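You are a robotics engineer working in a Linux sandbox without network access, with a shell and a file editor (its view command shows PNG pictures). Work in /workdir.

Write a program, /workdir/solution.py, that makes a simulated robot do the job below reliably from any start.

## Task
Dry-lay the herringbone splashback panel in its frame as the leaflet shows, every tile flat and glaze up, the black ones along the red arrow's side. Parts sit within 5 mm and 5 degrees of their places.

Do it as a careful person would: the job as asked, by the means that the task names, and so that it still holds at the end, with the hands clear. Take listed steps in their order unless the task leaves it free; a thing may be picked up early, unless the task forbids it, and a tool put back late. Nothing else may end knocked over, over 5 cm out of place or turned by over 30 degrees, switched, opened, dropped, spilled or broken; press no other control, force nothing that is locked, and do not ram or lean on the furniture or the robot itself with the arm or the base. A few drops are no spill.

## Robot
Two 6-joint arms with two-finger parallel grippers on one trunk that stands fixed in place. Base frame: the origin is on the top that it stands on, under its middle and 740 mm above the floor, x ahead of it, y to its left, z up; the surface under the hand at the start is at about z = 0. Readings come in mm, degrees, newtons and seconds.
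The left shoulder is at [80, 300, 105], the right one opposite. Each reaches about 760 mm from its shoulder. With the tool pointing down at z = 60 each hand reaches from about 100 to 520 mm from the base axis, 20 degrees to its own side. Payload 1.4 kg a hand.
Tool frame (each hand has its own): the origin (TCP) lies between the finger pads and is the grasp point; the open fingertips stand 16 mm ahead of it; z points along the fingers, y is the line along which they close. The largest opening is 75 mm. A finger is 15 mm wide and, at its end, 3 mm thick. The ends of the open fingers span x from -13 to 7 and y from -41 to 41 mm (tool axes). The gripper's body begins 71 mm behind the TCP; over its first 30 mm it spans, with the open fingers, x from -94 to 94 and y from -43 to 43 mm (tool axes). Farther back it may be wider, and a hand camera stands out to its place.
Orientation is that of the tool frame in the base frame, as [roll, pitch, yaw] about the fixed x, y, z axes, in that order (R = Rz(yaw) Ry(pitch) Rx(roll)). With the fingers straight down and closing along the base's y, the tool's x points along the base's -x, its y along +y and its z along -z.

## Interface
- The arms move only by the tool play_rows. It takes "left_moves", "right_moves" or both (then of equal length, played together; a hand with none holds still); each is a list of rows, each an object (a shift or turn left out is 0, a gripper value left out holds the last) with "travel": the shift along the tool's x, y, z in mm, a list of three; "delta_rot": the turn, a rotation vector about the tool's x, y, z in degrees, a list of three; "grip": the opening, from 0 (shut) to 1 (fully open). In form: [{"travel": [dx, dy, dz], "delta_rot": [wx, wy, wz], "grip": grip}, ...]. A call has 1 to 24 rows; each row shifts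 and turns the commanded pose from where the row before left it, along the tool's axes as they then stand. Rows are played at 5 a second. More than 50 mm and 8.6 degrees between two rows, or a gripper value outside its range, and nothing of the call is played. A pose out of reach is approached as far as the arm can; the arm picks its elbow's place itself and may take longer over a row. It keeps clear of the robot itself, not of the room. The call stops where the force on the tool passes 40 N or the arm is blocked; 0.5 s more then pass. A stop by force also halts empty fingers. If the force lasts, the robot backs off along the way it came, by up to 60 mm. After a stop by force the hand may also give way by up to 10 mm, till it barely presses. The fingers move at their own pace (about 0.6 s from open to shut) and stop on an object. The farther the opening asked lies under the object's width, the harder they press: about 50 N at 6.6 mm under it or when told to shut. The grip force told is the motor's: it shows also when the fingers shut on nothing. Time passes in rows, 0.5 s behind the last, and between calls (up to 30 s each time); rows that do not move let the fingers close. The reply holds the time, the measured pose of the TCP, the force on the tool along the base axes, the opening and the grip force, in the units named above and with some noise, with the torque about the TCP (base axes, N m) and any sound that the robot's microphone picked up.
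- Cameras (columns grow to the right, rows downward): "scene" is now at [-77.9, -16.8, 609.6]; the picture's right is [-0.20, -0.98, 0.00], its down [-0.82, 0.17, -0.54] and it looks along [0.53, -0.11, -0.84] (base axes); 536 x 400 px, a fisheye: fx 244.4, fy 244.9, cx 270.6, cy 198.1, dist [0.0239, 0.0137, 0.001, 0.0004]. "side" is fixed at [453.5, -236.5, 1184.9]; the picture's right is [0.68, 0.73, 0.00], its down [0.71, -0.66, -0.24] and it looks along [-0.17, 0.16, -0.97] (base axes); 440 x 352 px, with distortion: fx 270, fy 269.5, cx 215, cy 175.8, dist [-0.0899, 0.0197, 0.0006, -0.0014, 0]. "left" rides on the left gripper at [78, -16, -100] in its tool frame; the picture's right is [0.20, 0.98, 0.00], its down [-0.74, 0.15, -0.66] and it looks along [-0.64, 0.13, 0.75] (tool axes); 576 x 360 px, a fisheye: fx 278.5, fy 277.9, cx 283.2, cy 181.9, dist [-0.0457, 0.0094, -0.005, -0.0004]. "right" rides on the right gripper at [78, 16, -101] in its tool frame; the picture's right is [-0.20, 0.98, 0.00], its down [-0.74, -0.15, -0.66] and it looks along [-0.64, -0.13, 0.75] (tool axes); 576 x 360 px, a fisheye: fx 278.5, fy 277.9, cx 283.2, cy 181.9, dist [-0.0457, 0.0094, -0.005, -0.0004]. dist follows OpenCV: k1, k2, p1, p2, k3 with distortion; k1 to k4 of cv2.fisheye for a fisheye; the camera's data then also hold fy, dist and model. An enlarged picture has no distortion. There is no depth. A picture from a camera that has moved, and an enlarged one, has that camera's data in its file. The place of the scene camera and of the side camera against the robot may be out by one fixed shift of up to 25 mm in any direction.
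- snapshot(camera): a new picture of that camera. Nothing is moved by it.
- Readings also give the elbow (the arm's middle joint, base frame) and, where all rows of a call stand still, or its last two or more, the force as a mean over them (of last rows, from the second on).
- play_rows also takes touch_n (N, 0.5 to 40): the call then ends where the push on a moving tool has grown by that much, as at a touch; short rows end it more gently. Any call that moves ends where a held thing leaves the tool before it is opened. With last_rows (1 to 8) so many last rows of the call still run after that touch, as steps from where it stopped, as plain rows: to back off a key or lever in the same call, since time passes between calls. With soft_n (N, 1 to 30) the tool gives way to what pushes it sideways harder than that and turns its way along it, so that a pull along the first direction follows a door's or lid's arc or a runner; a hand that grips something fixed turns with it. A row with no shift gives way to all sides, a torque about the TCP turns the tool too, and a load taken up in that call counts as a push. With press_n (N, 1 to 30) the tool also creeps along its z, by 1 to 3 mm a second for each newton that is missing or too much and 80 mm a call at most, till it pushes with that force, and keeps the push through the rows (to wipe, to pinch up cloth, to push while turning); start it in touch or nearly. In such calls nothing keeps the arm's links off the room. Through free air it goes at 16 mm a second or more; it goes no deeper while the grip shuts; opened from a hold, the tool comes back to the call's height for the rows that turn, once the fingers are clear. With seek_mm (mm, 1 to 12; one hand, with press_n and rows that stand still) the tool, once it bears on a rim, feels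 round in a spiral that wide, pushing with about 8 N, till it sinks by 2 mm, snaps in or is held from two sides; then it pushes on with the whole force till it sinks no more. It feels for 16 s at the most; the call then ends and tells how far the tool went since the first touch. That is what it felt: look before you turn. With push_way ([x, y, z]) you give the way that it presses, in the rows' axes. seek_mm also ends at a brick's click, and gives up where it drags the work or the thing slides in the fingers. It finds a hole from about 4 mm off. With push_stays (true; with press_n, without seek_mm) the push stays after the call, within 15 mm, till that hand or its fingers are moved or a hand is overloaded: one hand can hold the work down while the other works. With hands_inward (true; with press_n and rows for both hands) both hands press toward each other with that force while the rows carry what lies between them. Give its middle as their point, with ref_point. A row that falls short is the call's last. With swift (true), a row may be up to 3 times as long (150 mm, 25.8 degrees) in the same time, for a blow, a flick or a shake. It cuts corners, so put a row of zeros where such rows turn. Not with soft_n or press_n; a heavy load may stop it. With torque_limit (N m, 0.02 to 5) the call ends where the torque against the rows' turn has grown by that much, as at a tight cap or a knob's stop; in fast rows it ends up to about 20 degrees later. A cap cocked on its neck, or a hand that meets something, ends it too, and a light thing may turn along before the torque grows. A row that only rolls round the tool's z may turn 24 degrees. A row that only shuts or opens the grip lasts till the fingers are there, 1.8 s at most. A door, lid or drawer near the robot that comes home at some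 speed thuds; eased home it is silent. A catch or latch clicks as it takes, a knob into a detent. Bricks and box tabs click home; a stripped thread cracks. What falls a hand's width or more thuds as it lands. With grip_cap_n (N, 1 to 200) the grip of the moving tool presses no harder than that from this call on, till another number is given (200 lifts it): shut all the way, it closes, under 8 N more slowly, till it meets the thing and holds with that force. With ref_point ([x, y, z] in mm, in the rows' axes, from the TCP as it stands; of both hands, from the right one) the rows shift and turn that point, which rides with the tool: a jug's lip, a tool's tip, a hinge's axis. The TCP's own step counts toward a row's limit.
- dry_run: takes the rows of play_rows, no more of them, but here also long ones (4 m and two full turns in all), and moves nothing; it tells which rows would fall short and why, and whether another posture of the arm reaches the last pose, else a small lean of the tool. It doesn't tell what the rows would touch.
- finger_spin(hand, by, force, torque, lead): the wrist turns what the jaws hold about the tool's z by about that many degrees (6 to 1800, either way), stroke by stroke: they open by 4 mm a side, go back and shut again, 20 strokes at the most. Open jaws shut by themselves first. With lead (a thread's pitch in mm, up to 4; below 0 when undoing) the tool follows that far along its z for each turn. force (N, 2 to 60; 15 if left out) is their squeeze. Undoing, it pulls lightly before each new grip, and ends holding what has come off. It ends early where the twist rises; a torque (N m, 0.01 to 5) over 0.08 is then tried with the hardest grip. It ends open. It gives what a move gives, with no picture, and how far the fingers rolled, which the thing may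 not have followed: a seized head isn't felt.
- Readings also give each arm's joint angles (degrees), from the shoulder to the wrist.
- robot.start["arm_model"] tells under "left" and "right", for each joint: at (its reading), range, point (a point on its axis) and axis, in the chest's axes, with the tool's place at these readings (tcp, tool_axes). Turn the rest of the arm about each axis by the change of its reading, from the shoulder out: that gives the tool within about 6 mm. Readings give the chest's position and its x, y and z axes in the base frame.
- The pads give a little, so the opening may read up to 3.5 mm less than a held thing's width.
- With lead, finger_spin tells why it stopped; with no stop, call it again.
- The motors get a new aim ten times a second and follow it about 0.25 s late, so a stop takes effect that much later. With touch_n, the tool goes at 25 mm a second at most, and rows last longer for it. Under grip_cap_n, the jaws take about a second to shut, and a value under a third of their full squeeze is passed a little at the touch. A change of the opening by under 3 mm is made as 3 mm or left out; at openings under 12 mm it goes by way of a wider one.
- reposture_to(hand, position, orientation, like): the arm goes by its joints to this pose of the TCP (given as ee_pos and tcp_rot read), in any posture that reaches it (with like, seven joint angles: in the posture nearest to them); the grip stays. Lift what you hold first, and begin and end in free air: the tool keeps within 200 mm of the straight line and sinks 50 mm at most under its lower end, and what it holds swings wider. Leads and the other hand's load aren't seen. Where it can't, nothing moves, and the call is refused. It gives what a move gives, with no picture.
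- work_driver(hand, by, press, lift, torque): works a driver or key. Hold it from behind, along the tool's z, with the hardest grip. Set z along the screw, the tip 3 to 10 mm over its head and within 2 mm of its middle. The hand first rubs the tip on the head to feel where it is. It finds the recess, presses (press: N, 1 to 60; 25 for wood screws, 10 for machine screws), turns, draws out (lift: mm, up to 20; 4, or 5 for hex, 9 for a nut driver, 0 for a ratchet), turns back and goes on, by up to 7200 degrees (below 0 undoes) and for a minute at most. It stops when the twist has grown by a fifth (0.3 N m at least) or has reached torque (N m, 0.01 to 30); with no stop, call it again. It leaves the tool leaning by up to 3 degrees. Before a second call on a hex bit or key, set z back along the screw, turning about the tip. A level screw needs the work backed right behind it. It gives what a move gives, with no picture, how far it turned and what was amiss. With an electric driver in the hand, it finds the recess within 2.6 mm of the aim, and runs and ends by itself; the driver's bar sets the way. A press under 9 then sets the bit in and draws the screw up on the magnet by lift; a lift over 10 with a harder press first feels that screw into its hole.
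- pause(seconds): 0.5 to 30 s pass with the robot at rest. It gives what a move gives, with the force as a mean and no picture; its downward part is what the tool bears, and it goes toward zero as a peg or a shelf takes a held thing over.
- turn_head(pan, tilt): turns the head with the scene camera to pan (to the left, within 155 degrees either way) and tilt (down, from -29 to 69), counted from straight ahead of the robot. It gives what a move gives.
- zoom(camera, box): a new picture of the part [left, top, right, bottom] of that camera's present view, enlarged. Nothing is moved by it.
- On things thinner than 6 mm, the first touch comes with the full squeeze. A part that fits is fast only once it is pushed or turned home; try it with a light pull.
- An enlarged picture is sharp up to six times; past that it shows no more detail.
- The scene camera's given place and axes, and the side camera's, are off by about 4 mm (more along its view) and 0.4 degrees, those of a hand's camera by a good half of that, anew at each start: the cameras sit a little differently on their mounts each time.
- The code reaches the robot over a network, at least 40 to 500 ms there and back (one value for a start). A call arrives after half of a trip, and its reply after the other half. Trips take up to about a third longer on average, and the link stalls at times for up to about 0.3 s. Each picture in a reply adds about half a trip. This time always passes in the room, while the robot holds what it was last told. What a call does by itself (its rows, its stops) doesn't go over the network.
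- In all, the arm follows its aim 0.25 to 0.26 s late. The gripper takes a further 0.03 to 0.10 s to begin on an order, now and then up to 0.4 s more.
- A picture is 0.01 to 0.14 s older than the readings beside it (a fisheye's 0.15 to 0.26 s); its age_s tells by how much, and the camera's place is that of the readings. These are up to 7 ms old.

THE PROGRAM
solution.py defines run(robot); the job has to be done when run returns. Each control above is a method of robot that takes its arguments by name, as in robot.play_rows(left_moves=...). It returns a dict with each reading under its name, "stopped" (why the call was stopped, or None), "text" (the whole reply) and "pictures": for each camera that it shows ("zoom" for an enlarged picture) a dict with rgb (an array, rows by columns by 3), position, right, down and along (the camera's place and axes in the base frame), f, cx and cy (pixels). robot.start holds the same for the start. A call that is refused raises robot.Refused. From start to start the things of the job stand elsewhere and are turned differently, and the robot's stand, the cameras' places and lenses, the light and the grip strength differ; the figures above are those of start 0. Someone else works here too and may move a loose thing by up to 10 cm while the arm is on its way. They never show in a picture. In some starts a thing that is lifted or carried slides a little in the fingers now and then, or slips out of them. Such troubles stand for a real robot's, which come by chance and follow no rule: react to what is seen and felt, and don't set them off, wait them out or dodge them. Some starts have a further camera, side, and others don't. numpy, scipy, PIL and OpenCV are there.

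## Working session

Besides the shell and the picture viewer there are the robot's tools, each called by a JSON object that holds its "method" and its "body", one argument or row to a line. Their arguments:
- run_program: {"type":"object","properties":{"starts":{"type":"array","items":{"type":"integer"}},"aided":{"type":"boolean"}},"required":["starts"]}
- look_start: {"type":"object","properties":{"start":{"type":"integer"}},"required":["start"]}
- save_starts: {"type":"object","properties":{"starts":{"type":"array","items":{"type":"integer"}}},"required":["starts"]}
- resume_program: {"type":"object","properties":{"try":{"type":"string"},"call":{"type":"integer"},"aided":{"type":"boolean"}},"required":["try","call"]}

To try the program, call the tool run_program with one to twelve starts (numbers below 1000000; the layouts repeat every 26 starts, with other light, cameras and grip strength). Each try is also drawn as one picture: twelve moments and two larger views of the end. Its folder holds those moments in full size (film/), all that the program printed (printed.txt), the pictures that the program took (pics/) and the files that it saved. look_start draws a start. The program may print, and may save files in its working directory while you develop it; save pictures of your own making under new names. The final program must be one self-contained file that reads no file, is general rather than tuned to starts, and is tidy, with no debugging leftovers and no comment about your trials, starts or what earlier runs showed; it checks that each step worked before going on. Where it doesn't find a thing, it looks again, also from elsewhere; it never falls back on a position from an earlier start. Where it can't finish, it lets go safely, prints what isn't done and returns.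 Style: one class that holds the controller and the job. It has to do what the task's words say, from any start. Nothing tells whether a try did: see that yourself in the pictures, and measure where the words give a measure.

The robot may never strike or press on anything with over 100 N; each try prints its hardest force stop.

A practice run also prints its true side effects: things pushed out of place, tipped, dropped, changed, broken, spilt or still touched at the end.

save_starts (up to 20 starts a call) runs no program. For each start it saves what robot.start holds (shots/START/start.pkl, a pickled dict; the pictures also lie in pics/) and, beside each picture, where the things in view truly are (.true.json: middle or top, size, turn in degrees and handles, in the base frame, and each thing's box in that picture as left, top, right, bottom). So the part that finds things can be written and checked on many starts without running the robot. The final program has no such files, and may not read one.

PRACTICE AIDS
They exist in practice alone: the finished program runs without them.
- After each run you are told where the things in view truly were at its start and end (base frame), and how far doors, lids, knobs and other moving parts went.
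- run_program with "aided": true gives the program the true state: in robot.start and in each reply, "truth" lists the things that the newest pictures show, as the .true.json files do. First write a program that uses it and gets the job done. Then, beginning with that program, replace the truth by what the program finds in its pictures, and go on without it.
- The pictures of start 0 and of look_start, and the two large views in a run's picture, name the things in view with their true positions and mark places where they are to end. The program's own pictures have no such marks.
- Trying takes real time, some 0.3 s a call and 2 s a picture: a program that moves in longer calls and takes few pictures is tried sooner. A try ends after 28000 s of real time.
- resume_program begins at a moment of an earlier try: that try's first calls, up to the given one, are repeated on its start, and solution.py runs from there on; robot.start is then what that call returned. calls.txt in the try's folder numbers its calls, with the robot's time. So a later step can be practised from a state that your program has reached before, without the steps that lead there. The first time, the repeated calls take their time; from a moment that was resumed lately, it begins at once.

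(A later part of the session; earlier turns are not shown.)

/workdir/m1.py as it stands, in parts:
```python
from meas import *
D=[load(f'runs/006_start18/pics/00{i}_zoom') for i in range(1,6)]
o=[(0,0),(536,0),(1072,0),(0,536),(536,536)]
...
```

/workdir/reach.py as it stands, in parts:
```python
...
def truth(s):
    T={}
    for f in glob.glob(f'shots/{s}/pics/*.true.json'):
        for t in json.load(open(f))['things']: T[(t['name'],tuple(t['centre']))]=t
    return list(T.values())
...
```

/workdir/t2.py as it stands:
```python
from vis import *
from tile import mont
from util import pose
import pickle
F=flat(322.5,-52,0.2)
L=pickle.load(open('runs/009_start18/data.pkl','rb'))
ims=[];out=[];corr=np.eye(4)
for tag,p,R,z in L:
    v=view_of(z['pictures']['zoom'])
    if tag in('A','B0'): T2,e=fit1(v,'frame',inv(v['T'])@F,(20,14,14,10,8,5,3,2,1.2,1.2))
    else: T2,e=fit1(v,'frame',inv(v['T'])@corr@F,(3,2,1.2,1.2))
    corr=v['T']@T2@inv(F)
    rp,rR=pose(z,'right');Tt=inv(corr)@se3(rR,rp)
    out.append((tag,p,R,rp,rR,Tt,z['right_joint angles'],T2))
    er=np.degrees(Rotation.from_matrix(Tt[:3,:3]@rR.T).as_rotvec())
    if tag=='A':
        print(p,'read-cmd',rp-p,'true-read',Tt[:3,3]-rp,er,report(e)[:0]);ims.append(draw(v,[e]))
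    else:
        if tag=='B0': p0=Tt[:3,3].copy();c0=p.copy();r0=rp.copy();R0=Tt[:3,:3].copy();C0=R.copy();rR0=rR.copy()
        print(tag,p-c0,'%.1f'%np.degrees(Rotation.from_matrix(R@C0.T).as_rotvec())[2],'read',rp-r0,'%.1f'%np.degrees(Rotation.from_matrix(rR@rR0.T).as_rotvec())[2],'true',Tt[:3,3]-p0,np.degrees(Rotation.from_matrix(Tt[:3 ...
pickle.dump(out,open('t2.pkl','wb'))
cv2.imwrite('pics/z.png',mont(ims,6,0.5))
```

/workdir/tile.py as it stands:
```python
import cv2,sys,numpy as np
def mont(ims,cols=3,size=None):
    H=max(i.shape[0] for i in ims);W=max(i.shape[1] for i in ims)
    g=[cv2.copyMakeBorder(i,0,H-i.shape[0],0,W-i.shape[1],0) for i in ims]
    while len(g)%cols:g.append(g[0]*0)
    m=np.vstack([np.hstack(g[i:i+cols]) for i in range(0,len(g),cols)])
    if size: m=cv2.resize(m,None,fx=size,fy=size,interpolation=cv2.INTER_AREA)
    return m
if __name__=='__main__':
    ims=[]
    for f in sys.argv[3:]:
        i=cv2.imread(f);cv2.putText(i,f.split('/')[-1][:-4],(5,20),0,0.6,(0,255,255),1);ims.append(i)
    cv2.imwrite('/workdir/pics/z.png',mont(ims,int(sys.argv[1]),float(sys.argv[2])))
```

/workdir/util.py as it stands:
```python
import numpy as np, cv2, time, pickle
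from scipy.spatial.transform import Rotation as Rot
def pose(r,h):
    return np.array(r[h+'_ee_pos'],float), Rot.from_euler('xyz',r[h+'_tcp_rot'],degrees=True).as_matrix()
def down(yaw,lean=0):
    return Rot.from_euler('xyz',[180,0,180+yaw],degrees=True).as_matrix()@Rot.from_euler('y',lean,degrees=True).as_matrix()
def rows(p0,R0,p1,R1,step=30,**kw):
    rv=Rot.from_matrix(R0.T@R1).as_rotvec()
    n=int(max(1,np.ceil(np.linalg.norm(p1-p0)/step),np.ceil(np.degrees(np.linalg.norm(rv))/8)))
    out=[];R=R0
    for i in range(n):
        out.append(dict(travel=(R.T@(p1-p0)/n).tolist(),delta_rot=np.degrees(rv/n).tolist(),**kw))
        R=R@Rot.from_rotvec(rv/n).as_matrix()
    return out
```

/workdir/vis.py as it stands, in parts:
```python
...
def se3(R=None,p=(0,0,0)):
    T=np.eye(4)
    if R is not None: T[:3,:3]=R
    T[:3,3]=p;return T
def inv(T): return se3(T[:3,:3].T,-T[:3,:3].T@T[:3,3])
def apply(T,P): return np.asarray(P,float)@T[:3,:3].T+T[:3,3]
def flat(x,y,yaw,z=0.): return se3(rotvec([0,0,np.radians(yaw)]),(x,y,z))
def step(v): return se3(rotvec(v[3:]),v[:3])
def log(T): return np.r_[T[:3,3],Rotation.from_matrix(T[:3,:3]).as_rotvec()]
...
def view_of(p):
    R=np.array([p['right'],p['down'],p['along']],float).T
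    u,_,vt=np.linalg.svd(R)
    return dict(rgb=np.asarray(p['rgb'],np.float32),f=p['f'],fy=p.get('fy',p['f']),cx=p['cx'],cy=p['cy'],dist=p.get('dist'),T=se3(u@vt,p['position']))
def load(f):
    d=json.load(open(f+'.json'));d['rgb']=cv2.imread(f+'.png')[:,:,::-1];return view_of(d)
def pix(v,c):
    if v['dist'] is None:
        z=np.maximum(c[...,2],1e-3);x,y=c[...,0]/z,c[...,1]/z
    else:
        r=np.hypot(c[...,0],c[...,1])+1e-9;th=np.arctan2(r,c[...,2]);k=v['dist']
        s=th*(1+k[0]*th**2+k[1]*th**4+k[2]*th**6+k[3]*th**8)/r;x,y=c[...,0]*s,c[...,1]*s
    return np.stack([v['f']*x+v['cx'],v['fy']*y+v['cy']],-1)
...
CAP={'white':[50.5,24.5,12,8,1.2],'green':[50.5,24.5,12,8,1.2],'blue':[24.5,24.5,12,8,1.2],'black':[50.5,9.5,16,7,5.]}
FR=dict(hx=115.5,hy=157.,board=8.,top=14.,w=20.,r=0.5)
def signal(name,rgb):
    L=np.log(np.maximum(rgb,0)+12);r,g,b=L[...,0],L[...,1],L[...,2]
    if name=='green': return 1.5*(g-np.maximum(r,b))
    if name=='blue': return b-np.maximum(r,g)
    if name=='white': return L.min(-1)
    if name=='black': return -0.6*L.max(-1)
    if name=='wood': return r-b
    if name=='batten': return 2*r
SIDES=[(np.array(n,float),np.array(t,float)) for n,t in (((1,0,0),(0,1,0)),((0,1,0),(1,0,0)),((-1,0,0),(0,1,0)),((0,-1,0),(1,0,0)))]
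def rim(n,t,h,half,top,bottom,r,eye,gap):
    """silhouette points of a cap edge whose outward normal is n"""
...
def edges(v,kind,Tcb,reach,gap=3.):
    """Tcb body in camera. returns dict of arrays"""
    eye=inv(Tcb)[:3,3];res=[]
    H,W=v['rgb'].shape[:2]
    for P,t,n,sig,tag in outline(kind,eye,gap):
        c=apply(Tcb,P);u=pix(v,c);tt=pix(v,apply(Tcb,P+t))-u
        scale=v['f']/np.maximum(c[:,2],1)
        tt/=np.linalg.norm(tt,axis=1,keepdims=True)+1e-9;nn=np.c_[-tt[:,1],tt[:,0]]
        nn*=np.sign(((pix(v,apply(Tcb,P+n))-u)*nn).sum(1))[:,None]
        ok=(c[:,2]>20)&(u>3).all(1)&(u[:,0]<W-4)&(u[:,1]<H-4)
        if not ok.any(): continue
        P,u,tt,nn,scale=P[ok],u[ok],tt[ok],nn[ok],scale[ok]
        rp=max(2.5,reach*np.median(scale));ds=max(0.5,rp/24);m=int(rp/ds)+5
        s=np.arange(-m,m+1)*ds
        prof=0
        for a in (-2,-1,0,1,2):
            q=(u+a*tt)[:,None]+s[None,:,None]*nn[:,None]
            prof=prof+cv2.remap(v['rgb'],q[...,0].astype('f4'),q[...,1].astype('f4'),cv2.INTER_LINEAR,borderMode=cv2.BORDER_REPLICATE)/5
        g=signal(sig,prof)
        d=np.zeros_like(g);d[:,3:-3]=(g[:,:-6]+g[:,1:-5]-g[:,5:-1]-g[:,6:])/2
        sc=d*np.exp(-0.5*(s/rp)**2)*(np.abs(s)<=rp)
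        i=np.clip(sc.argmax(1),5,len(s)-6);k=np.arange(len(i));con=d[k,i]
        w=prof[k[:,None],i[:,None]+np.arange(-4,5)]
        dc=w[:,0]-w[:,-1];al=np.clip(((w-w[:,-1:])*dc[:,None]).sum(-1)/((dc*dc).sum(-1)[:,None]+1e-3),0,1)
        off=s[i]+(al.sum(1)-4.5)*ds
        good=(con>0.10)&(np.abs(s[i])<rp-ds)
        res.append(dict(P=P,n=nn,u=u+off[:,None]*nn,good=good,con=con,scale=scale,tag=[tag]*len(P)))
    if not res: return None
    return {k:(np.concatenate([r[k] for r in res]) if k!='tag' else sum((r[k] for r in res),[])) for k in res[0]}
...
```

View /workdir/pics/z.png

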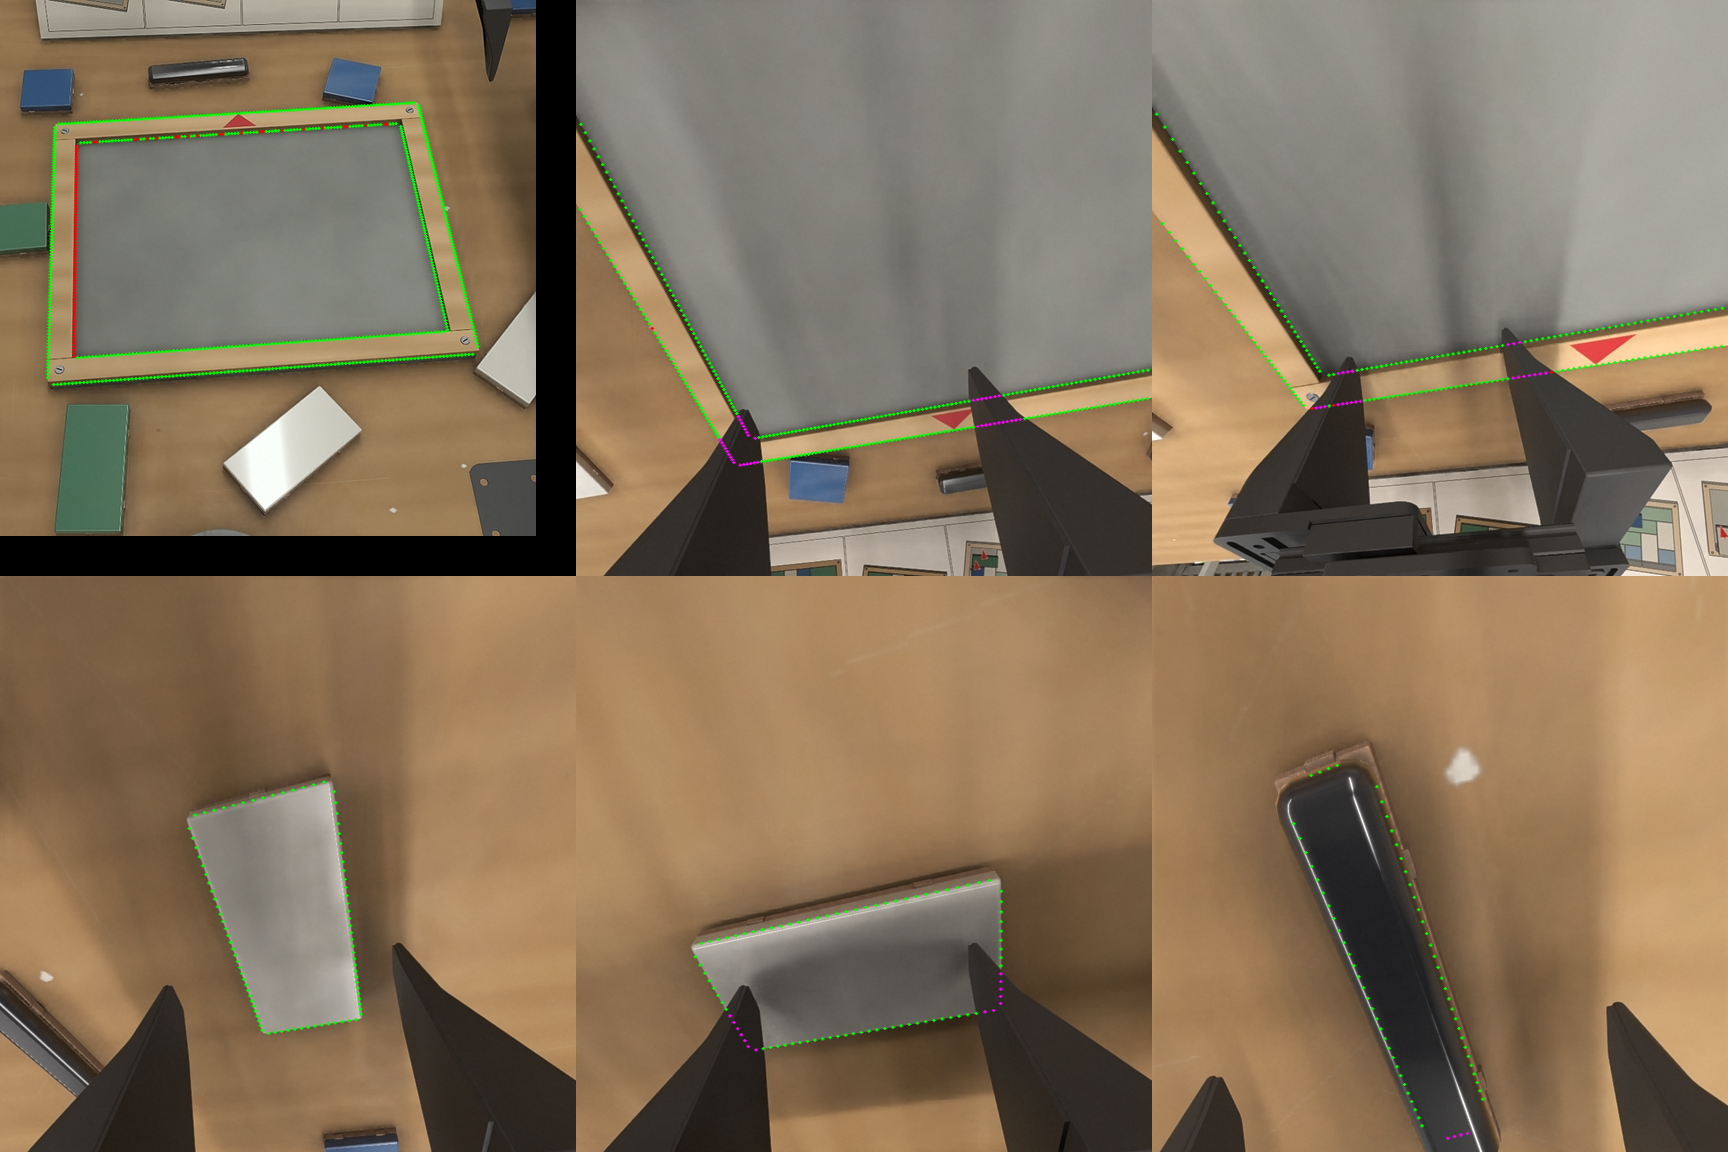

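```bash
cd /workdir; python3 - <<'E'
from vis import *
from util import pose
import pickle
L=pickle.load(open('runs/009_start18/data.pkl','rb'));print(L[0][3].keys(),L[0][3]['text'])
np.set_printoptions(precision=4)
for h in('left','right'):
    M=[]
    for s in range(26):
        d=pickle.load(open(f'shots/{s}/start.pkl','rb'));p,R=pose(d,h)
        M.append(log(inv(se3(R,p))@view_of(d['pictures'][h])['T']))
    print(h,np.mean(M,0).tolist(),np.std(M,0))
E
sed -i "s/rp,rR=pose(z,'right');/Tr=v['T']@inv(MOUNT);rp,rR=Tr[:3,3],Tr[:3,:3];/; s/z\['right_joint angles'\],//" t2.py
```

```text
dict_keys(['stopped', 'text', '1.06 times; it has an f, cx and cy of its own', 'pictures']) 1.06 times; it has an f, cx and cy of its own
left [78.15092281774542, -15.924461094408217, -100.67179665329877, -0.5997803819044555, -0.48785086358556473, 1.3037012146505214] [0.7626 0.7845 0.1422 0.0013 0.0011 0.001 ]
right [78.10190125181711, 16.42911908321816, -101.0089029506528, -0.51490295992114, -0.6325558711628175, 1.6898930250475552] [0.5631 0.5343 0.1824 0.0014 0.0012 0.0009]
```

```bash
cd /workdir; sed -i "s/^F=flat/d=pickle.load(open('shots\/18\/start.pkl','rb'));p,R=pose(d,'right');MOUNT=inv(se3(R,p))@view_of(d['pictures']['right'])['T']\nF=flat/" t2.py; python3 t2.py
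```

```text
[ 330. -100.  120.] read-cmd [-0.88 -0.35  0.04] true-read [ 0.82 18.49 15.07] [-2.54  0.76 -2.04] 
[ 330. -100.  120.] read-cmd [ 0.91  0.45 -1.03] true-read [ 5.45  3.   -3.55] [-0.16 -1.76 -0.35] 
[ 330. -100.  120.] read-cmd [-1.63  1.08 -1.52] true-read [ 0.37  3.04 -2.17] [-0.2  -1.76 -0.31] 
[300. -20. 100.] read-cmd [-1.73  0.2   1.18] true-read [-1.35  4.68 -2.88] [-0.13 -1.73 -0.26] 
[300. -20. 100.] read-cmd [-0.67  1.25  0.7 ] true-read [ 2.87  6.09 -4.52] [ 0.09 -2.   -0.05] 
[300. -20. 100.] read-cmd [ 0.07  0.68 -2.67] true-read [ 5.66  1.89 -4.71] [-0.33 -2.27 -0.05] 
[300. -20. 100.] read-cmd [-1.78 -0.58 -0.66] true-read [ 4.93 -2.15 -4.46] [-0.57 -2.38 -0.07] 
[ 260. -150.   60.] read-cmd [-0.3  -1.22 -0.09] true-read [ 5.82 -5.91 -3.63] [-0.88 -2.3  -0.13] 
[ 260. -150.   60.] read-cmd [ 0.12 -0.06  0.29] true-read [ 8.44  0.58 -5.66] [-2.86 -2.15 -0.56] 
[ 260. -150.   60.] read-cmd [ 0.58  1.34 -0.19] true-read [ 4.01  2.97 -1.93] [-0.13 -1.61 -0.3 ] 
[ 400. -150.   60.] read-cmd [-1.89  0.98  2.09] true-read [ 2.05  4.04 -1.23] [-0.66 -1.96 -0.17] 
[ 400. -150.   60.] read-cmd [-1.51  0.58  0.87] true-read [ 5.5   3.28 -2.43] [-0.66 -1.45 -0.19] 
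[ 400. -150.   60.] read-cmd [ 0.92  0.37 -1.42] true-read [ 6.68 -0.46 -3.26] [-0.81 -1.88 -0.16] 
[ 400. -150.   60.] read-cmd [ 0.51  0.57 -0.91] true-read [ 4.59 -3.73 -2.6 ] [-1.14 -2.17  0.03] 
[ 400. -150.   60.] read-cmd [ 0.69 -0.22 -2.14] true-read [ 7.32 -1.44  0.  ] [-0.35 -1.68 -0.7 ] 
[ 400. -150.   60.] read-cmd [-2.02  0.01  0.66] true-read [ 7.42  0.16 -6.06] [-0.97 -2.29  0.21] 
[330.  40.  60.] read-cmd [ 0.87  0.78 -7.29] true-read [ 0.63  6.6  -3.98] [ 0.07 -1.78 -0.35] 
[330.  40.  60.] read-cmd [-0.05  0.82 -8.69] true-read [ 5.49  6.62 -5.7 ] [ 0.29 -1.81  0.1 ] 
[330.  40.  60.] read-cmd [  0.11   0.7  -11.23] true-read [ 4.34  1.95 -3.68] [-0.02 -1.88  0.01] 
[240.  40.  60.] read-cmd [  1.55   0.34 -21.71] true-read [-2.88  5.16 -4.36] [ 0.1  -1.55 -0.17] 
[240.  40.  60.] read-cmd [ -0.08   2.03 -17.26] true-read [-0.67  7.46 -4.  ] [-0.15 -1.78 -0.02] 
B0 [0. 0. 0.] 0.0 read [0. 0. 0.] 0.0 true [0. 0. 0.] [0. 0. 0.]
B1 [0.7 0.  0. ] 0.0 read [ 0.2  -0.23 -0.93] -0.1 true [-0.1  -0.04 -0.9 ] [-0.07  0.15 -0.01]
B1 [1.4 0.  0. ] 0.0 read [ 0.41 -0.02 -0.1 ] -0.0 true [0.13 0.1  0.01] [-0.05  0.1  -0.  ]
B1 [2.1 0.  0. ] 0.0 read [ 0.41 -0.01 -0.1 ] -0.0 true [ 0.19  0.09 -0.04] [-0.05  0.09 -0.  ]
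B1 [2.8 0.  0. ] 0.0 read [0.68 0.16 0.86] -0.0 true [0.5  0.27 0.68] [-0.05  0.1  -0.  ]
B1 [3.5 0.  0. ] 0.0 read [1.61 0.05 0.38] -0.1 true [1.04 0.62 0.4 ] [-0.05  0.12  0.  ]
B1 [4.2 0.  0. ] 0.0 read [ 1.85  0.47 -0.08] -0.1 true [ 1.51  0.77 -0.14] [-0.08  0.16 -0.01]
B1 [3.5 0.  0. ] 0.0 read [1.66 0.19 0.02] -0.1 true [ 1.22  0.66 -0.05] [-0.1   0.21 -0.01]
B1 [2.8 0.  0. ] 0.0 read [1.67 0.08 0.03] -0.1 true [ 1.22  0.61 -0.07] [-0.1   0.2  -0.01]
B1 [2.1 0.  0. ] 0.0 read [1.66 0.08 0.02] -0.1 true [ 1.2   0.59 -0.07] [-0.1   0.22 -0.02]
B1 [1.4 0.  0. ] 0.0 read [ 0.32 -0.   -0.84] -0.1 true [-0.   -0.02 -1.07] [-0.22  0.45 -0.05]
B1 [0.7 0.  0. ] 0.0 read [-0.47 -0.74 -2.24] -0.1 true [-0.88 -0.48 -2.36] [-0.28  0.57 -0.04]
B1 [0. 0. 0.] 0.0 read [-1.41 -0.89 -2.37] -0.0 true [-1.64 -0.97 -2.7 ] [-0.3   0.6  -0.05]
B1 [-0.7  0.   0. ] 0.0 read [-1.58 -0.39 -1.73] -0.0 true [-1.65 -0.88 -2.07] [-0.24  0.5  -0.1 ]
B1 [-1.4  0.   0. ] 0.0 read [-1.58 -0.39 -1.73] -0.0 true [-1.73 -0.86 -2.05] [-0.24  0.5  -0.09]
B1 [-2.1  0.   0. ] 0.0 read [-3.54 -1.17 -2.1 ] -0.0 true [-3.33 -1.65 -2.51] [-0.29  0.6  -0.1 ]
B1 [-2.8  0.   0. ] 0.0 read [-3.72 -0.89 -1.67] -0.0 true [-3.34 -1.56 -2.07] [-0.23  0.54 -0.13]
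B1 [-2.1  0.   0. ] 0.0 read [-3.62 -0.92 -1.68] -0.0 true [-3.36 -1.52 -2.06] [-0.23  0.53 -0.12]
B1 [-1.4  0.   0. ] 0.0 read [-3.62 -0.91 -1.67] -0.0 true [-3.32 -1.49 -2.07] [-0.23  0.53 -0.12]
B1 [-0.7  0.   0. ] 0.0 read [-2.68 -1.   -0.75] -0.1 true [-2.81 -1.11 -0.9 ] [-0.18  0.43 -0.12]
B1 [0. 0. 0.] 0.0 read [-2.67 -0.99 -0.74] -0.1 true [-2.74 -1.07 -0.85] [-0.18  0.43 -0.13]
B2 [0.  0.7 0. ] 0.0 read [-2.56 -0.88 -0.72] -0.1 true [-2.74 -1.03 -0.8 ] [-0.17  0.41 -0.12]
B2 [0.  1.4 0. ] 0.0 read [-2.85 -0.28 -0.5 ] -0.1 true [-2.75 -0.74 -0.78] [-0.15  0.41 -0.16]
B2 [0.  2.1 0. ] 0.0 read [-3.03  0.26 -0.47] -0.1 true [-2.98 -0.22 -0.71] [-0.14  0.39 -0.16]
B2 [0.  2.8 0. ] 0.0 read [-1.64  2.09 -0.36] -0.0 true [-1.4   1.31 -0.3 ] [-0.02  0.21 -0.14]
B2 [0.  3.5 0. ] 0.0 read [-1.63  2.2  -0.35] -0.0 true [-1.42  1.39 -0.29] [-0.02  0.2  -0.13]
B2 [0.  4.2 0. ] 0.0 read [-1.92  3.04 -0.34] -0.0 true [-1.9   2.5  -0.38] [ 0.01  0.19 -0.11]
B2 [0.  3.5 0. ] 0.0 read [-1.85  3.12 -0.46] -0.0 true [-1.9   2.61 -0.46] [ 0.01  0.2  -0.1 ]
B2 [0.  2.8 0. ] 0.0 read [-1.81  2.59 -0.34] -0.1 true [-2.13  2.5  -0.42] [-0.01  0.24 -0.09]
B2 [0.  2.1 0. ] 0.0 read [-1.59  2.08 -0.43] -0.2 true [-2.13  2.52 -0.39] [-0.01  0.23 -0.09]
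B2 [0.  1.4 0. ] 0.0 read [-1.39  1.67 -0.43] -0.2 true [-2.07  2.42 -0.4 ] [-0.02  0.23 -0.05]
B2 [0.  0.7 0. ] 0.0 read [-1.26  1.53 -0.41] -0.2 true [-1.97  2.24 -0.41] [-0.03  0.25 -0.04]
B2 [0. 0. 0.] 0.0 read [-1.16  0.26 -0.52] -0.2 true [-1.75  1.04 -0.62] [-0.08  0.31 -0.06]
B2 [ 0.  -0.7  0. ] 0.0 read [-1.12  0.02 -0.49] -0.2 true [-1.81  0.69 -0.63] [-0.1   0.34 -0.06]
B2 [ 0.  -1.4  0. ] 0.0 read [-2.76 -0.96 -1.95] -0.2 true [-3.26 -0.25 -1.99] [-0.23  0.58 -0.08]
B2 [ 0.  -2.1  0. ] 0.0 read [-2.44 -1.87 -1.62] -0.2 true [-2.79 -1.2  -1.94] [-0.25  0.58 -0.09]
B2 [ 0.  -2.8  0. ] 0.0 read [-2.35 -2.24 -1.23] -0.2 true [-2.77 -1.59 -1.47] [-0.22  0.51 -0.09]
B2 [ 0.  -2.1  0. ] 0.0 read [-2.45 -2.1  -1.22] -0.2 true [-2.7  -1.62 -1.49] [-0.22  0.52 -0.1 ]
B2 [ 0.  -1.4  0. ] 0.0 read [-1.91 -1.41 -0.97] -0.1 true [-2.23 -1.31 -0.91] [-0.15  0.4  -0.1 ]
B2 [ 0.  -0.7  0. ] 0.0 read [-1.9  -1.4  -0.86] -0.1 true [-2.18 -1.27 -0.88] [-0.14  0.38 -0.09]
B2 [0. 0. 0.] 0.0 read [-0.74 -0.83  0.63] -0.1 true [-1.1  -0.73  0.42] [-0.06  0.23 -0.1 ]
B3 [0.  0.  0.7] 0.0 read [-1.   -0.28  0.77] -0.1 true [-1.08 -0.7   0.43] [-0.06  0.22 -0.09]
B3 [0.  0.  1.4] 0.0 read [-1.76 -0.46  0.59] -0.1 true [-1.7  -0.91  0.53] [-0.12  0.36 -0.16]
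B3 [0.  0.  2.1] 0.0 read [-1.54 -0.84  0.7 ] -0.2 true [-1.69 -0.87  0.58] [-0.12  0.35 -0.16]
B3 [0.  0.  2.8] 0.0 read [-1.76 -1.35  1.36] -0.2 true [-1.97 -1.04  1.06] [-0.16  0.44 -0.17]
B3 [0.  0.  3.5] 0.0 read [-1.75 -1.24  1.38] -0.2 true [-1.93 -1.    1.14] [-0.16  0.44 -0.17]
B3 [0.  0.  4.2] 0.0 read [-2.17 -1.24  1.46] -0.1 true [-2.28 -1.21  1.2 ] [-0.19  0.5  -0.16]
B3 [0.  0.  3.5] 0.0 read [-2.16 -1.23  1.57] -0.2 true [-2.27 -1.18  1.26] [-0.19  0.5  -0.16]
B3 [0.  0.  2.8] 0.0 read [-1.73 -0.51  1.91] -0.1 true [-1.85 -0.89  1.79] [-0.15  0.41 -0.15]
B3 [0.  0.  2.1] 0.0 read [-1.61 -0.62  1.94] -0.1 true [-1.83 -0.87  1.78] [-0.14  0.41 -0.15]
B3 [0.  0.  1.4] 0.0 read [-1.62 -0.62  1.83] -0.1 true [-1.87 -0.87  1.76] [-0.14  0.4  -0.15]
B3 [0.  0.  0.7] 0.0 read [-1.22 -0.51  1.94] -0.1 true [-1.25 -0.54  1.66] [-0.06  0.26 -0.14]
B3 [0. 0. 0.] 0.0 read [-1.02 -0.22  0.75] -0.1 true [-1.16 -0.44  0.76] [-0.02  0.2  -0.14]
B3 [ 0.   0.  -0.7] 0.0 read [-1.6  -0.72 -0.24] -0.1 true [-1.61 -0.71 -0.38] [-0.06  0.27 -0.14]
B3 [ 0.   0.  -1.4] 0.0 read [-1.16 -0.8  -0.6 ] -0.2 true [-1.31 -0.52 -0.75] [-0.01  0.19 -0.14]
B3 [ 0.   0.  -2.1] 0.0 read [-1.05 -0.41 -0.88] -0.1 true [-1.31 -0.45 -0.96] [-0.01  0.17 -0.14]
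B3 [ 0.   0.  -2.8] 0.0 read [-0.65 -0.41 -1.78] -0.2 true [-0.86 -0.25 -1.74] [ 0.03  0.11 -0.14]
B3 [ 0.   0.  -2.1] 0.0 read [-0.77 -0.41 -1.9 ] -0.1 true [-0.96 -0.26 -1.77] [ 0.03  0.12 -0.14]
B3 [ 0.   0.  -1.4] 0.0 read [-0.91 -0.29 -1.84] -0.1 true [-1.06 -0.32 -1.82] [ 0.02  0.13 -0.13]
B3 [ 0.   0.  -0.7] 0.0 read [-1.03 -0.6  -1.47] -0.2 true [-1.22 -0.45 -1.47] [-0.02  0.21 -0.14]
B3 [0. 0. 0.] 0.0 read [-0.93 -0.38 -1.16] -0.1 true [-1.25 -0.46 -1.47] [-0.02  0.2  -0.13]
B4 [0. 0. 0.] 0.4 read [-1.31 -0.52 -1.49] 0.2 true [-1.18 -0.63 -1.47] [-0.06  0.22  0.13]
B4 [0. 0. 0.] 0.8 read [-1.43 -1.07 -1.67] 0.5 true [-1.62 -1.06 -1.65] [-0.15  0.32  0.46]
B4 [0. 0. 0.] 1.2 read [-1.57 -1.38 -1.45] 0.8 true [-1.63 -1.31 -1.63] [-0.21  0.34  0.73]
B4 [0. 0. 0.] 1.6 read [-1.43 -1.4  -1.56] 1.0 true [-1.5  -1.47 -1.58] [-0.26  0.36  0.99]
B4 [0. 0. 0.] 2.0 read [-0.7  -0.95 -0.41] 1.6 true [-0.74 -1.34 -0.42] [-0.26  0.22  1.49]
B4 [0. 0. 0.] 1.6 read [-0.59 -0.83 -0.3 ] 1.6 true [-0.7  -1.24 -0.33] [-0.26  0.25  1.49]
B4 [0. 0. 0.] 1.2 read [-0.87 -0.82 -0.67] 1.1 true [-0.99 -1.12 -0.74] [-0.21  0.24  1.09]
B4 [0. 0. 0.] 0.8 read [-0.86 -0.95 -0.54] 0.8 true [-1.06 -0.91 -0.75] [-0.16  0.23  0.78]
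B4 [0. 0. 0.] 0.4 read [-1.12 -0.93 -0.67] 0.4 true [-1.2  -0.69 -0.69] [-0.11  0.23  0.48]
B4 [0. 0. 0.] 0.0 read [-0.75 -0.87 -0.55] 0.1 true [-1.22 -0.52 -0.74] [-0.06  0.22  0.18]
B4 [0. 0. 0.] -0.4 read [-1.16 -0.28 -1.02] -0.2 true [-1.57 -0.43 -0.99] [-0.04  0.26 -0.18]
B4 [0. 0. 0.] -0.8 read [-1.47 -0.85 -1.48] -0.7 true [-1.87 -0.18 -1.67] [ 0.18  0.38 -0.56]
B4 [0. 0. 0.] -1.2 read [-1.84 -0.5  -1.2 ] -0.9 true [-2.39 -0.23 -1.57] [ 0.18  0.45 -0.83]
B4 [0. 0. 0.] -0.8 read [-1.46 -0.53 -0.59] -0.9 true [-1.74  0.02 -0.59] [ 0.2   0.39 -0.81]
B4 [0. 0. 0.] -0.4 read [-1.11 -0.56 -0.48] -0.5 true [-1.72 -0.24 -0.57] [ 0.16  0.36 -0.45]
B4 [0. 0. 0.] 0.0 read [-1.21 -0.55 -0.42] -0.1 true [-1.61 -0.42 -0.54] [ 0.1   0.4  -0.15]
```

```bash
cd /workdir
python3 - <<'E'
s=open('vis.py').read()
s=s.replace("        g=signal(sig,prof)\n","""        g=signal(sig,prof)
        if sig=='black': g=cv2.morphologyEx(g,cv2.MORPH_CLOSE,np.ones((1,int(1.6*np.median(scale)/ds)|1),np.uint8))
""")
open('vis.py','w').write(s)
E
cat > ba.py <<'E'
from vis import *
import vis,pickle,sys
from reach import truth
from scipy.optimize import least_squares
from scipy.sparse import lil_matrix
F=flat(322.5,-52,0.2)
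tr=truth(18)
kind=lambda n:[k for k in CAP if k in n][0]
L=pickle.load(open('runs/009_start18/data.pkl','rb'));O=pickle.load(open('t2.pkl','rb'))
bodies=[('frame',np.array([322.5,-52,0.2]))]+[(kind(t['name']),np.array([*t['centre'][:2],t['yaw']])) for t in tr]
views=[]
for i in range(1,21):
    if i in(8,):continue
    v=view_of(L[i][3]['pictures']['zoom']);views.append([v,O[i][-1]@inv(F)])
cor=step(np.r_[10.46,-1.21,-14.81,np.radians([0.14,0.13,0.12])]);v=load('runs/006_start18/pics/001_zoom');Tc=inv(v['T'])@flat(313,-51,0.2)@cor@inv(F)
sc=[load(f'runs/006_start18/pics/00{i}_zoom') for i in range(1,6)]+[load(f'runs/005_start18/pics/00{i}_zoom') for i in range(1,7)]
groups=[[v] for v,_ in views]+[sc];cams=[T for _,T in views]+[Tc]
names=['hx','hy','w','top','board','r','ca','cb','cbot','cr','pa','pb','pbot','pr','wbot']
g0=np.array([115.5,157,20,14,8,.5,50.5,24.5,8,1.2,50.5,9.5,7,5,8]);gs=np.array([5,5,5,5,5,1,3,3,3,1,3,3,3,3,3])
def setg(g):
    FR.update(zip(names[:6],g[:6]));CAP['green']=[g[6],g[7],12,g[8],g[9]];CAP['white']=[g[6],g[7],12,g[14],g[9]];CAP['blue']=[g[7],g[7],12,g[8],g[9]];CAP['black']=[g[10],g[11],16,g[12],g[13]]
def point(k,tag,s,eye):
    i=tag[1];n,t=SIDES[i]
    if k=='frame':
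        h=FR['hx'] if i%2==0 else FR['hy']
        P,_=rim(-n,t,-h,1,FR['top'],FR['top'],FR['r'],eye,9) if tag[0]=='in' else rim(n,t,h+FR['w'],1,FR['top'],FR['board'],FR['r'],eye,9)
    else:
        a,b,top,bot,r=CAP[k];P,_=rim(n,t,a if i%2==0 else b,1,top,bot,r,eye,9)
    return P.mean(0)+s[:,None]*t
g=g0.copy();bp=np.array([b for _,b in bodies])
for reach in (4,2.5,1.5,1.2):
    setg(g);obs=[]
    for ci,grp in enumerate(groups):
      for v in grp:
        for bi,(k,_) in enumerate(bodies):
            T=cams[ci]@flat(*bp[bi])
            if k!='frame' and v['f']/np.linalg.norm(T[:3,3])<0.9: continue
            e=edges(v,k,T,reach,5.)
            if e is None: continue
            for t in set(e['tag']):
                m=np.array([x==t for x in e['tag']])&e['good']&(e['scale']>0.8)
                if m.sum()>=3: obs.append((ci,v,bi,t,e['P'][m]@SIDES[t[1]][1],e['u'][m],e['n'][m]))
    nc=len(cams);nb=len(bodies)
    def res(x,split=False):
        setg(x[:15]);B=x[15:15+3*nb].reshape(-1,3);C=[T@step(x[15+3*nb+6*i:][:6]*[1,1,1,.005,.005,.005]) for i,T in enumerate(cams)];FB=[flat(*b) for b in B]
        r=[]
        for ci,v,bi,t,s,u,n in obs:
            T=C[ci]@FB[bi];r.append(((pix(v,apply(T,point(bodies[bi][0],t,s,inv(T)[:3,3])))-u)*n).sum(1))
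        if split: return r
        r=np.concatenate(r);r=np.sign(r)*np.sqrt(np.log1p((r/0.3)**2))*0.3
        return np.r_[r,(x[:15]-g0)/gs,((B-np.array([b for _,b in bodies]))/0.3)[1:].ravel()]
    x=np.r_[g,bp.ravel(),np.zeros(6*nc)]
    for it in range(5):
        r0=res(x);J=np.array([(res(x+1e-3*np.eye(len(x))[j])-r0)/1e-3 for j in range(len(x))]).T
        x=x-np.linalg.solve(J.T@J+1e-3*np.eye(len(x)),J.T@r0)*1.3
    g=x[:15];bp=x[15:15+3*nb].reshape(-1,3);cams=[T@step(x[15+3*nb+6*i:][:6]*[1,1,1,.005,.005,.005]) for i,T in enumerate(cams)]
    print(reach,dict(zip(names,g.round(2).tolist())),bp[0],np.median(abs(r0)),flush=True)
print(np.sqrt(np.diag(np.linalg.inv(J.T@J+1e-3*np.eye(len(x))))[:15]))
x[15+3*nb:]=0;R=res(x,True);import collections;D=collections.defaultdict(list)
for o,r in zip(obs,R): D[(o[3][0],o[3][2],o[0]==nc-1)].append(-np.median(r))
for k in sorted(D): print(k,len(D[k]),'%.2f %.2f'%(np.median(D[k]),np.median(abs(np.array(D[k])-np.median(D[k])))))
E
time python3 ba.py
```

```text
4 {'hx': 115.47, 'hy': 156.33, 'w': 19.46, 'top': 15.84, 'board': 9.88, 'r': -0.45, 'ca': 50.6, 'cb': 24.6, 'cbot': 5.59, 'cr': 0.3, 'pa': 50.5, 'pb': 10.74, 'pbot': 6.89, 'pr': 6.16, 'wbot': 11.7} [320.1 -50.3  -0. ] 0.10019665213372718
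2.5 {'hx': 115.51, 'hy': 156.36, 'w': 19.47, 'top': 15.74, 'board': 9.8, 'r': -0.43, 'ca': 50.54, 'cb': 24.64, 'cbot': 5.38, 'cr': 0.62, 'pa': 50.5, 'pb': 10.88, 'pbot': 6.83, 'pr': 6.64, 'wbot': 11.62} [319.9 -50.1  -0. ] 0.10454888113349971
1.5 {'hx': 115.54, 'hy': 156.4, 'w': 19.48, 'top': 15.76, 'board': 9.78, 'r': -0.43, 'ca': 50.58, 'cb': 24.65, 'cbot': 5.4, 'cr': 0.56, 'pa': 50.5, 'pb': 10.84, 'pbot': 6.89, 'pr': 6.41, 'wbot': 11.66} [320.  -50.1  -0. ] 0.10263710493907496
1.2 {'hx': 115.54, 'hy': 156.41, 'w': 19.47, 'top': 15.75, 'board': 9.75, 'r': -0.43, 'ca': 50.58, 'cb': 24.65, 'cbot': 5.36, 'cr': 0.61, 'pa': 50.5, 'pb': 10.85, 'pbot': 6.87, 'pr': 6.45, 'wbot': 11.64} [320.  -50.1  -0. ] 0.10221348337501267
[0.1 0.1 0.1 0.3 0.3 0.1 0.1 0.1 0.3 0.6 3.  0.4 0.4 1.3 0.3]
('black', np.False_, False) 7 -0.08 0.04
('black', np.False_, True) 4 0.05 0.09
('black', np.True_, False) 7 -0.30 0.38
('black', np.True_, True) 4 0.08 0.02
('blue', np.False_, False) 21 0.07 0.10
('blue', np.False_, True) 9 0.05 0.11
('blue', np.True_, False) 18 0.01 0.12
('blue', np.True_, True) 10 0.05 0.24
('green', np.False_, False) 6 -0.07 0.04
('green', np.False_, True) 4 0.13 0.11
('green', np.True_, False) 8 -0.02 0.18
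('green', np.True_, True) 10 -0.59 0.75
('in', np.False_, False) 2 -0.04 0.07
('in', np.False_, True) 7 -0.06 0.06
('in', np.True_, False) 55 0.02 0.04
('in', np.True_, True) 14 -0.12 0.05
('out', np.False_, False) 56 0.03 0.05
('out', np.False_, True) 15 -0.12 0.12
('out', np.True_, True) 7 -0.02 0.26
('white', np.False_, False) 12 0.03 0.07
('white', np.False_, True) 10 -0.04 0.09
('white', np.True_, False) 13 0.01 0.08
('white', np.True_, True) 7 -0.07 0.20
real	1m28.143s
user	1m27.881s
sys	0m0.504s
```

```bash
cd /workdir
cat util.py > solution.py; cat >> solution.py <<'E'
np.set_printoptions(precision=2,suppress=True,linewidth=180)
def run(robot):
    r=robot.start
    S={'p':pose(r,'right')[0],'R':pose(r,'right')[1]}
    rng=np.random.default_rng(0)
    def path(pts,R1=None):
        rr=[]
        for q in pts:
            R1=S['R'] if R1 is None else R1
            rr+=rows(S['p'],S['R'],np.array(q,float),R1,45);S['p'],S['R']=np.array(q,float),R1
        for i in range(0,len(rr),24): r=robot.play_rows(right_moves=rr[i:i+24])
        return pose(r,'right')[0]
    R=down(30);c=np.array([350,-100,60.]);e=path([c],R);print('hold',e-c)
    for i in range(8): print(pose(robot.pause(seconds=1),'right')[0]-c)
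    for i in range(6): print('z',path([c,c,c])-c)
    def trial(name,fn,n=10):
        E=[]
        for i in range(n):
            t=c+rng.uniform(-30,30,3)*[1,1,.5];path([t+rng.uniform(-12,12,3)])
            E.append(fn(t)-t)
        E=np.array(E);print(name,'mean',E.mean(0),'std',E.std(0),'max',abs(E).max(0),flush=True)
    trial('plain',lambda t:path([t]))
    trial('plain+still',lambda t:path([t]*8))
    trial('from above',lambda t:path([t+[0,0,k] for k in (10,8,6,4,2,0)]))
    for amp,n in ((4,12),(4,22),(7,22)):
        trial(f'zig {amp} {n}',lambda t:path([t+np.array([1,.6,.8])*amp*(1-k/n)*(-1)**k for k in range(n+1)]))
    trial('spiral',lambda t:path([t+np.array([np.cos(k*1.57),np.sin(k*1.57),0])*4*(1-k/22) for k in range(23)]))
    trial('zonly',lambda t:path([t+np.array([0,0,1])*5*(1-k/22)*np.cos(k*1.57) for k in range(23)]))
    for gain in (1.0,0.6):
      for i in range(4):
        t=c+rng.uniform(-30,30,3)*[1,1,.5];e=path([t])-t;s=[]
        for k in range(10):
            s.append('%.1f/%.1f'%(np.hypot(*e[:2]),e[2]));e=path([S['p']-gain*e])-t
        print('servo',gain,' '.join(s))
E
```

```text
(no output)
```

{"method": "run_program", "body": {
  "starts": [18],
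  "aided": true
}}

```text
start 18: the program ran to its end; ended at 491 s after 263 calls; force stops 0; side effects: none; picture: runs/010_start18/film.png
truly, at the start (base frame, mm): black pencil tile middle [519.0, -15.0, 8.0], turned -88.0 degrees; black pencil tile middle [464.0, -520.0, 8.0], turned 9.0 degrees; black pencil tile middle [406.0, 297.0, 8.0], turned -34.0 degrees; square blue tile middle [604.0, -365.0, 6.0], turned -91.0 degrees; white tile middle [417.0, -379.0, 6.0], turned 0.0 degrees; white tile middle [190.0, -275.0, 6.0], turned -45.0 degrees; square blue tile middle [494.0, -168.0, 6.0], turned -110.0 degrees; green tile middle [359.0, 493.0, 6.0], turned -131.0 degrees; green tile middle [341.0, 182.0, 6.0], turned 91.0 degrees; green tile middle [172.0, 437.0, 6.0], turned -94.0 degrees; green tile middle [260.0, 315.0, 6.0], turned 109.0 degrees; white tile middle [307.0, -508.0, 6.0], turned 52.0 degrees; white tile middle [158.0, -421.0, 6.0], turned 21.0 degrees; white tile middle [117.0, -65.0, 6.0], turned 125.0 degrees; square blue tile middle [545.0, 305.0, 6.0], turned -159.0 degrees; square blue tile middle [507.0, 136.0, 6.0], turned -92.0 degrees
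truly, at the end (base frame, mm): black pencil tile middle [519.0, -15.0, 8.0], turned -88.0 degrees; black pencil tile middle [464.0, -520.0, 8.0], turned 9.0 degrees; black pencil tile middle [406.0, 297.0, 8.0], turned -34.0 degrees; square blue tile middle [604.0, -365.0, 6.0], turned -91.0 degrees; white tile middle [417.0, -379.0, 6.0], turned 0.0 degrees; white tile middle [190.0, -275.0, 6.0], turned -45.0 degrees; square blue tile middle [494.0, -168.0, 6.0], turned -110.0 degrees; green tile middle [359.0, 493.0, 6.0], turned -131.0 degrees; green tile middle [341.0, 182.0, 6.0], turned 91.0 degrees; green tile middle [172.0, 437.0, 6.0], turned -94.0 degrees; green tile middle [260.0, 315.0, 6.0], turned 109.0 degrees; white tile middle [307.0, -508.0, 6.0], turned 52.0 degrees; white tile middle [158.0, -421.0, 6.0], turned 21.0 degrees; white tile middle [117.0, -65.0, 6.0], turned 125.0 degrees; square blue tile middle [545.0, 305.0, 6.0], turned -159.0 degrees; square blue tile middle [507.0, 136.0, 6.0], turned -92.0 degrees
hold [-0.5 -3.9 -3. ]
[ 0.2 -2.6 -2.3]
[ 0.3 -2.6 -2.3]
[ 0.3 -2.6 -2.3]
[ 0.3 -2.5 -2.3]
[ 0.4 -2.5 -2.3]
[ 0.4 -2.5 -2.3]
[ 0.4 -2.5 -2.3]
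[ 0.4 -2.5 -2.3]
z [ 0.5 -2.5 -2.3]
z [ 0.5 -2.5 -2.3]
z [ 0.5 -2.5 -2.3]
z [ 0.5 -2.5 -2.3]
z [ 0.5 -2.5 -2.3]
z [ 0.5 -2.5 -2.3]
plain mean [-0.58  0.07 -0.79] std [1.11 0.87 1.38] max [2.74 1.68 2.91]
plain+still mean [-0.71  0.93  0.24] std [1.18 1.04 2.15] max [3.37 2.54 4.14]
from above mean [0.29 0.92 1.1 ] std [0.68 0.52 1.26] max [1.67 1.75 3.26]
zig 4 12 mean [ 0.66  0.76 -0.91] std [0.54 0.45 0.58] max [1.54 1.58 1.99]
zig 4 22 mean [ 1.37  0.58 -0.61] std [0.6  0.44 1.03] max [2.28 1.42 2.44]
zig 7 22 mean [ 1.69  0.55 -1.09] std [0.48 0.54 0.67] max [2.73 1.44 2.41]
spiral mean [ 0.68  0.74 -0.94] std [0.49 0.59 0.61] max [1.49 1.44 2.01]
zonly mean [ 0.55 -0.08 -0.45] std [0.62 0.38 0.5 ] max [1.73 0.83 1.14]
servo 1.0 0.5/0.6 0.8/0.3 0.5/0.3 0.8/0.4 0.8/-0.1 0.4/-0.4 0.5/-0.2 0.8/-1.4 0.8/0.1 0.3/0.4
servo 1.0 1.7/0.0 0.7/-1.5 1.1/-1.5 1.2/0.5 1.0/0.6 0.7/0.8 0.5/0.8 0.7/0.2 0.8/-1.1 1.3/-1.1
servo 1.0 1.5/1.2 0.9/0.7 0.7/-0.7 0.5/-0.6 0.8/-0.1 0.2/-1.1 0.6/-0.2 0.6/-0.2 0.3/0.1 0.6/0.5
servo 1.0 1.1/2.0 0.4/-0.7 0.4/-0.7 0.3/-0.7 0.8/-0.2 0.5/0.4 0.2/0.2 0.5/-0.3 0.6/-0.3 0.8/0.0
servo 0.6 2.5/0.3 1.1/0.4 0.7/0.6 0.7/0.6 1.0/-1.2 1.1/-1.2 0.7/-0.6 0.3/-0.1 0.6/0.4 0.4/0.4
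servo 0.6 2.4/-3.0 0.9/-0.8 1.2/0.0 0.2/0.3 0.2/0.3 0.2/0.3 0.1/0.3 1.5/0.3 0.8/0.1 0.8/0.1
servo 0.6 1.0/0.5 1.2/-0.0 0.1/-0.1 0.5/0.9 1.3/0.6 1.2/0.6 0.9/-2.2 0.6/-0.6 0.4/0.2 0.4/0.2
servo 0.6 0.8/0.8 1.4/0.8 1.3/0.7 1.3/-2.0 1.8/-1.9 1.3/1.6 0.4/-0.3 0.2/-0.6 0.5/-0.5 0.5/-0.5
```

```bash
cd /workdir; head -16 runs/010_start18/printed.txt
```

```text
hold [-0.5 -3.9 -3. ]
[ 0.2 -2.6 -2.3]
[ 0.3 -2.6 -2.3]
[ 0.3 -2.6 -2.3]
[ 0.3 -2.5 -2.3]
[ 0.4 -2.5 -2.3]
[ 0.4 -2.5 -2.3]
[ 0.4 -2.5 -2.3]
[ 0.4 -2.5 -2.3]
z [ 0.5 -2.5 -2.3]
z [ 0.5 -2.5 -2.3]
z [ 0.5 -2.5 -2.3]
z [ 0.5 -2.5 -2.3]
z [ 0.5 -2.5 -2.3]
z [ 0.5 -2.5 -2.3]
plain mean [-0.58  0.07 -0.79] std [1.11 0.87 1.38] max [2.74 1.68 2.91]
```

```bash
cd /workdir
cat util.py > solution.py; cat >> solution.py <<'E'
np.set_printoptions(precision=2,suppress=True,linewidth=180)
def proj(p,P):
    R=np.array([p['right'],p['down'],p['along']]).T;c=(np.array(P,float)-p['position'])@R
    r=np.hypot(c[...,0],c[...,1])+1e-9
    th=np.arctan2(r,c[...,2]);k=p['dist'];td=th*(1+k[0]*th**2+k[1]*th**4+k[2]*th**6+k[3]*th**8)
    return np.stack([p['f']*td*c[...,0]/r+p['cx'],p['fy']*td*c[...,1]/r+p['cy']],-1)
def run(robot):
    r=robot.start
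    S={'p':pose(r,'right')[0],'R':pose(r,'right')[1]};log=[]
    def go(p1,R1,step=30,kw={},**k):
        rr=rows(S['p'],S['R'],np.array(p1,float),R1,step,**k)
        for i in range(0,len(rr),24): r=robot.play_rows(right_moves=rr[i:i+24],**kw)
        S['p'],S['R']=np.array(p1,float),R1
        print(np.array(p1),r['stopped'],r['right_ee_pos'],r['right_force'],r['right_width'],r['right_grasp_force'],[k for k in r if k not in robot.start and 'allow' not in k]);return r
    def shot(tag,box=(110,0,466,230),cam='right'):
        r=robot.pause(seconds=0.5);r.pop('truth',None)
        z=robot.zoom(camera=cam,box=list(box));log.append((tag,r,z['pictures']['zoom']))
    for yaw in (0,90):
        go([330,-60,100],down(yaw))
        u=proj(robot.start['pictures']['scene'],[330,-60,190])
        shot('scene',[u[0]-75,u[1]-75,u[0]+75,u[1]+75],'scene')
        shot('left',[0,0,300,300],'left')
    go([290,-60,60],down(0))
    for g in (1,0.7,0.3,0):
        go(S['p'],S['R'],grip=g);shot('grip',[60,0,516,340]);shot('tips',[190,70,390,230])
    # white tile at 417,-379 yaw 0
    go([300,-200,60],down(0),grip=0.9);go([412,-379,60],down(0));go([412,-379,36],down(0));shot('pre')
    go([412,-379,26],down(0),3);shot('at')
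    go(S['p'],S['R'],grip=0);shot('held')
    go([412,-379,60],down(0),10);shot('lifted')
    go([330,-100,60],down(0));shot('over')
    go([330,-100,37],down(0),3);go(S['p'],S['R'],grip=0.75);shot('released')
    go([330,-100,70],down(0),10);go([400,-100,70],down(0),grip=0);go([400,-100,31],down(0),5);shot('push')
    for x in (425,430,435,440,445): go([x,-100,31],down(0),3)
    shot('pushed');go([420,-100,31],down(0),3);go([420,-100,70],down(0),10);shot('end')
    pickle.dump(log,open('data.pkl','wb'))
E
```

```text
(no output)
```

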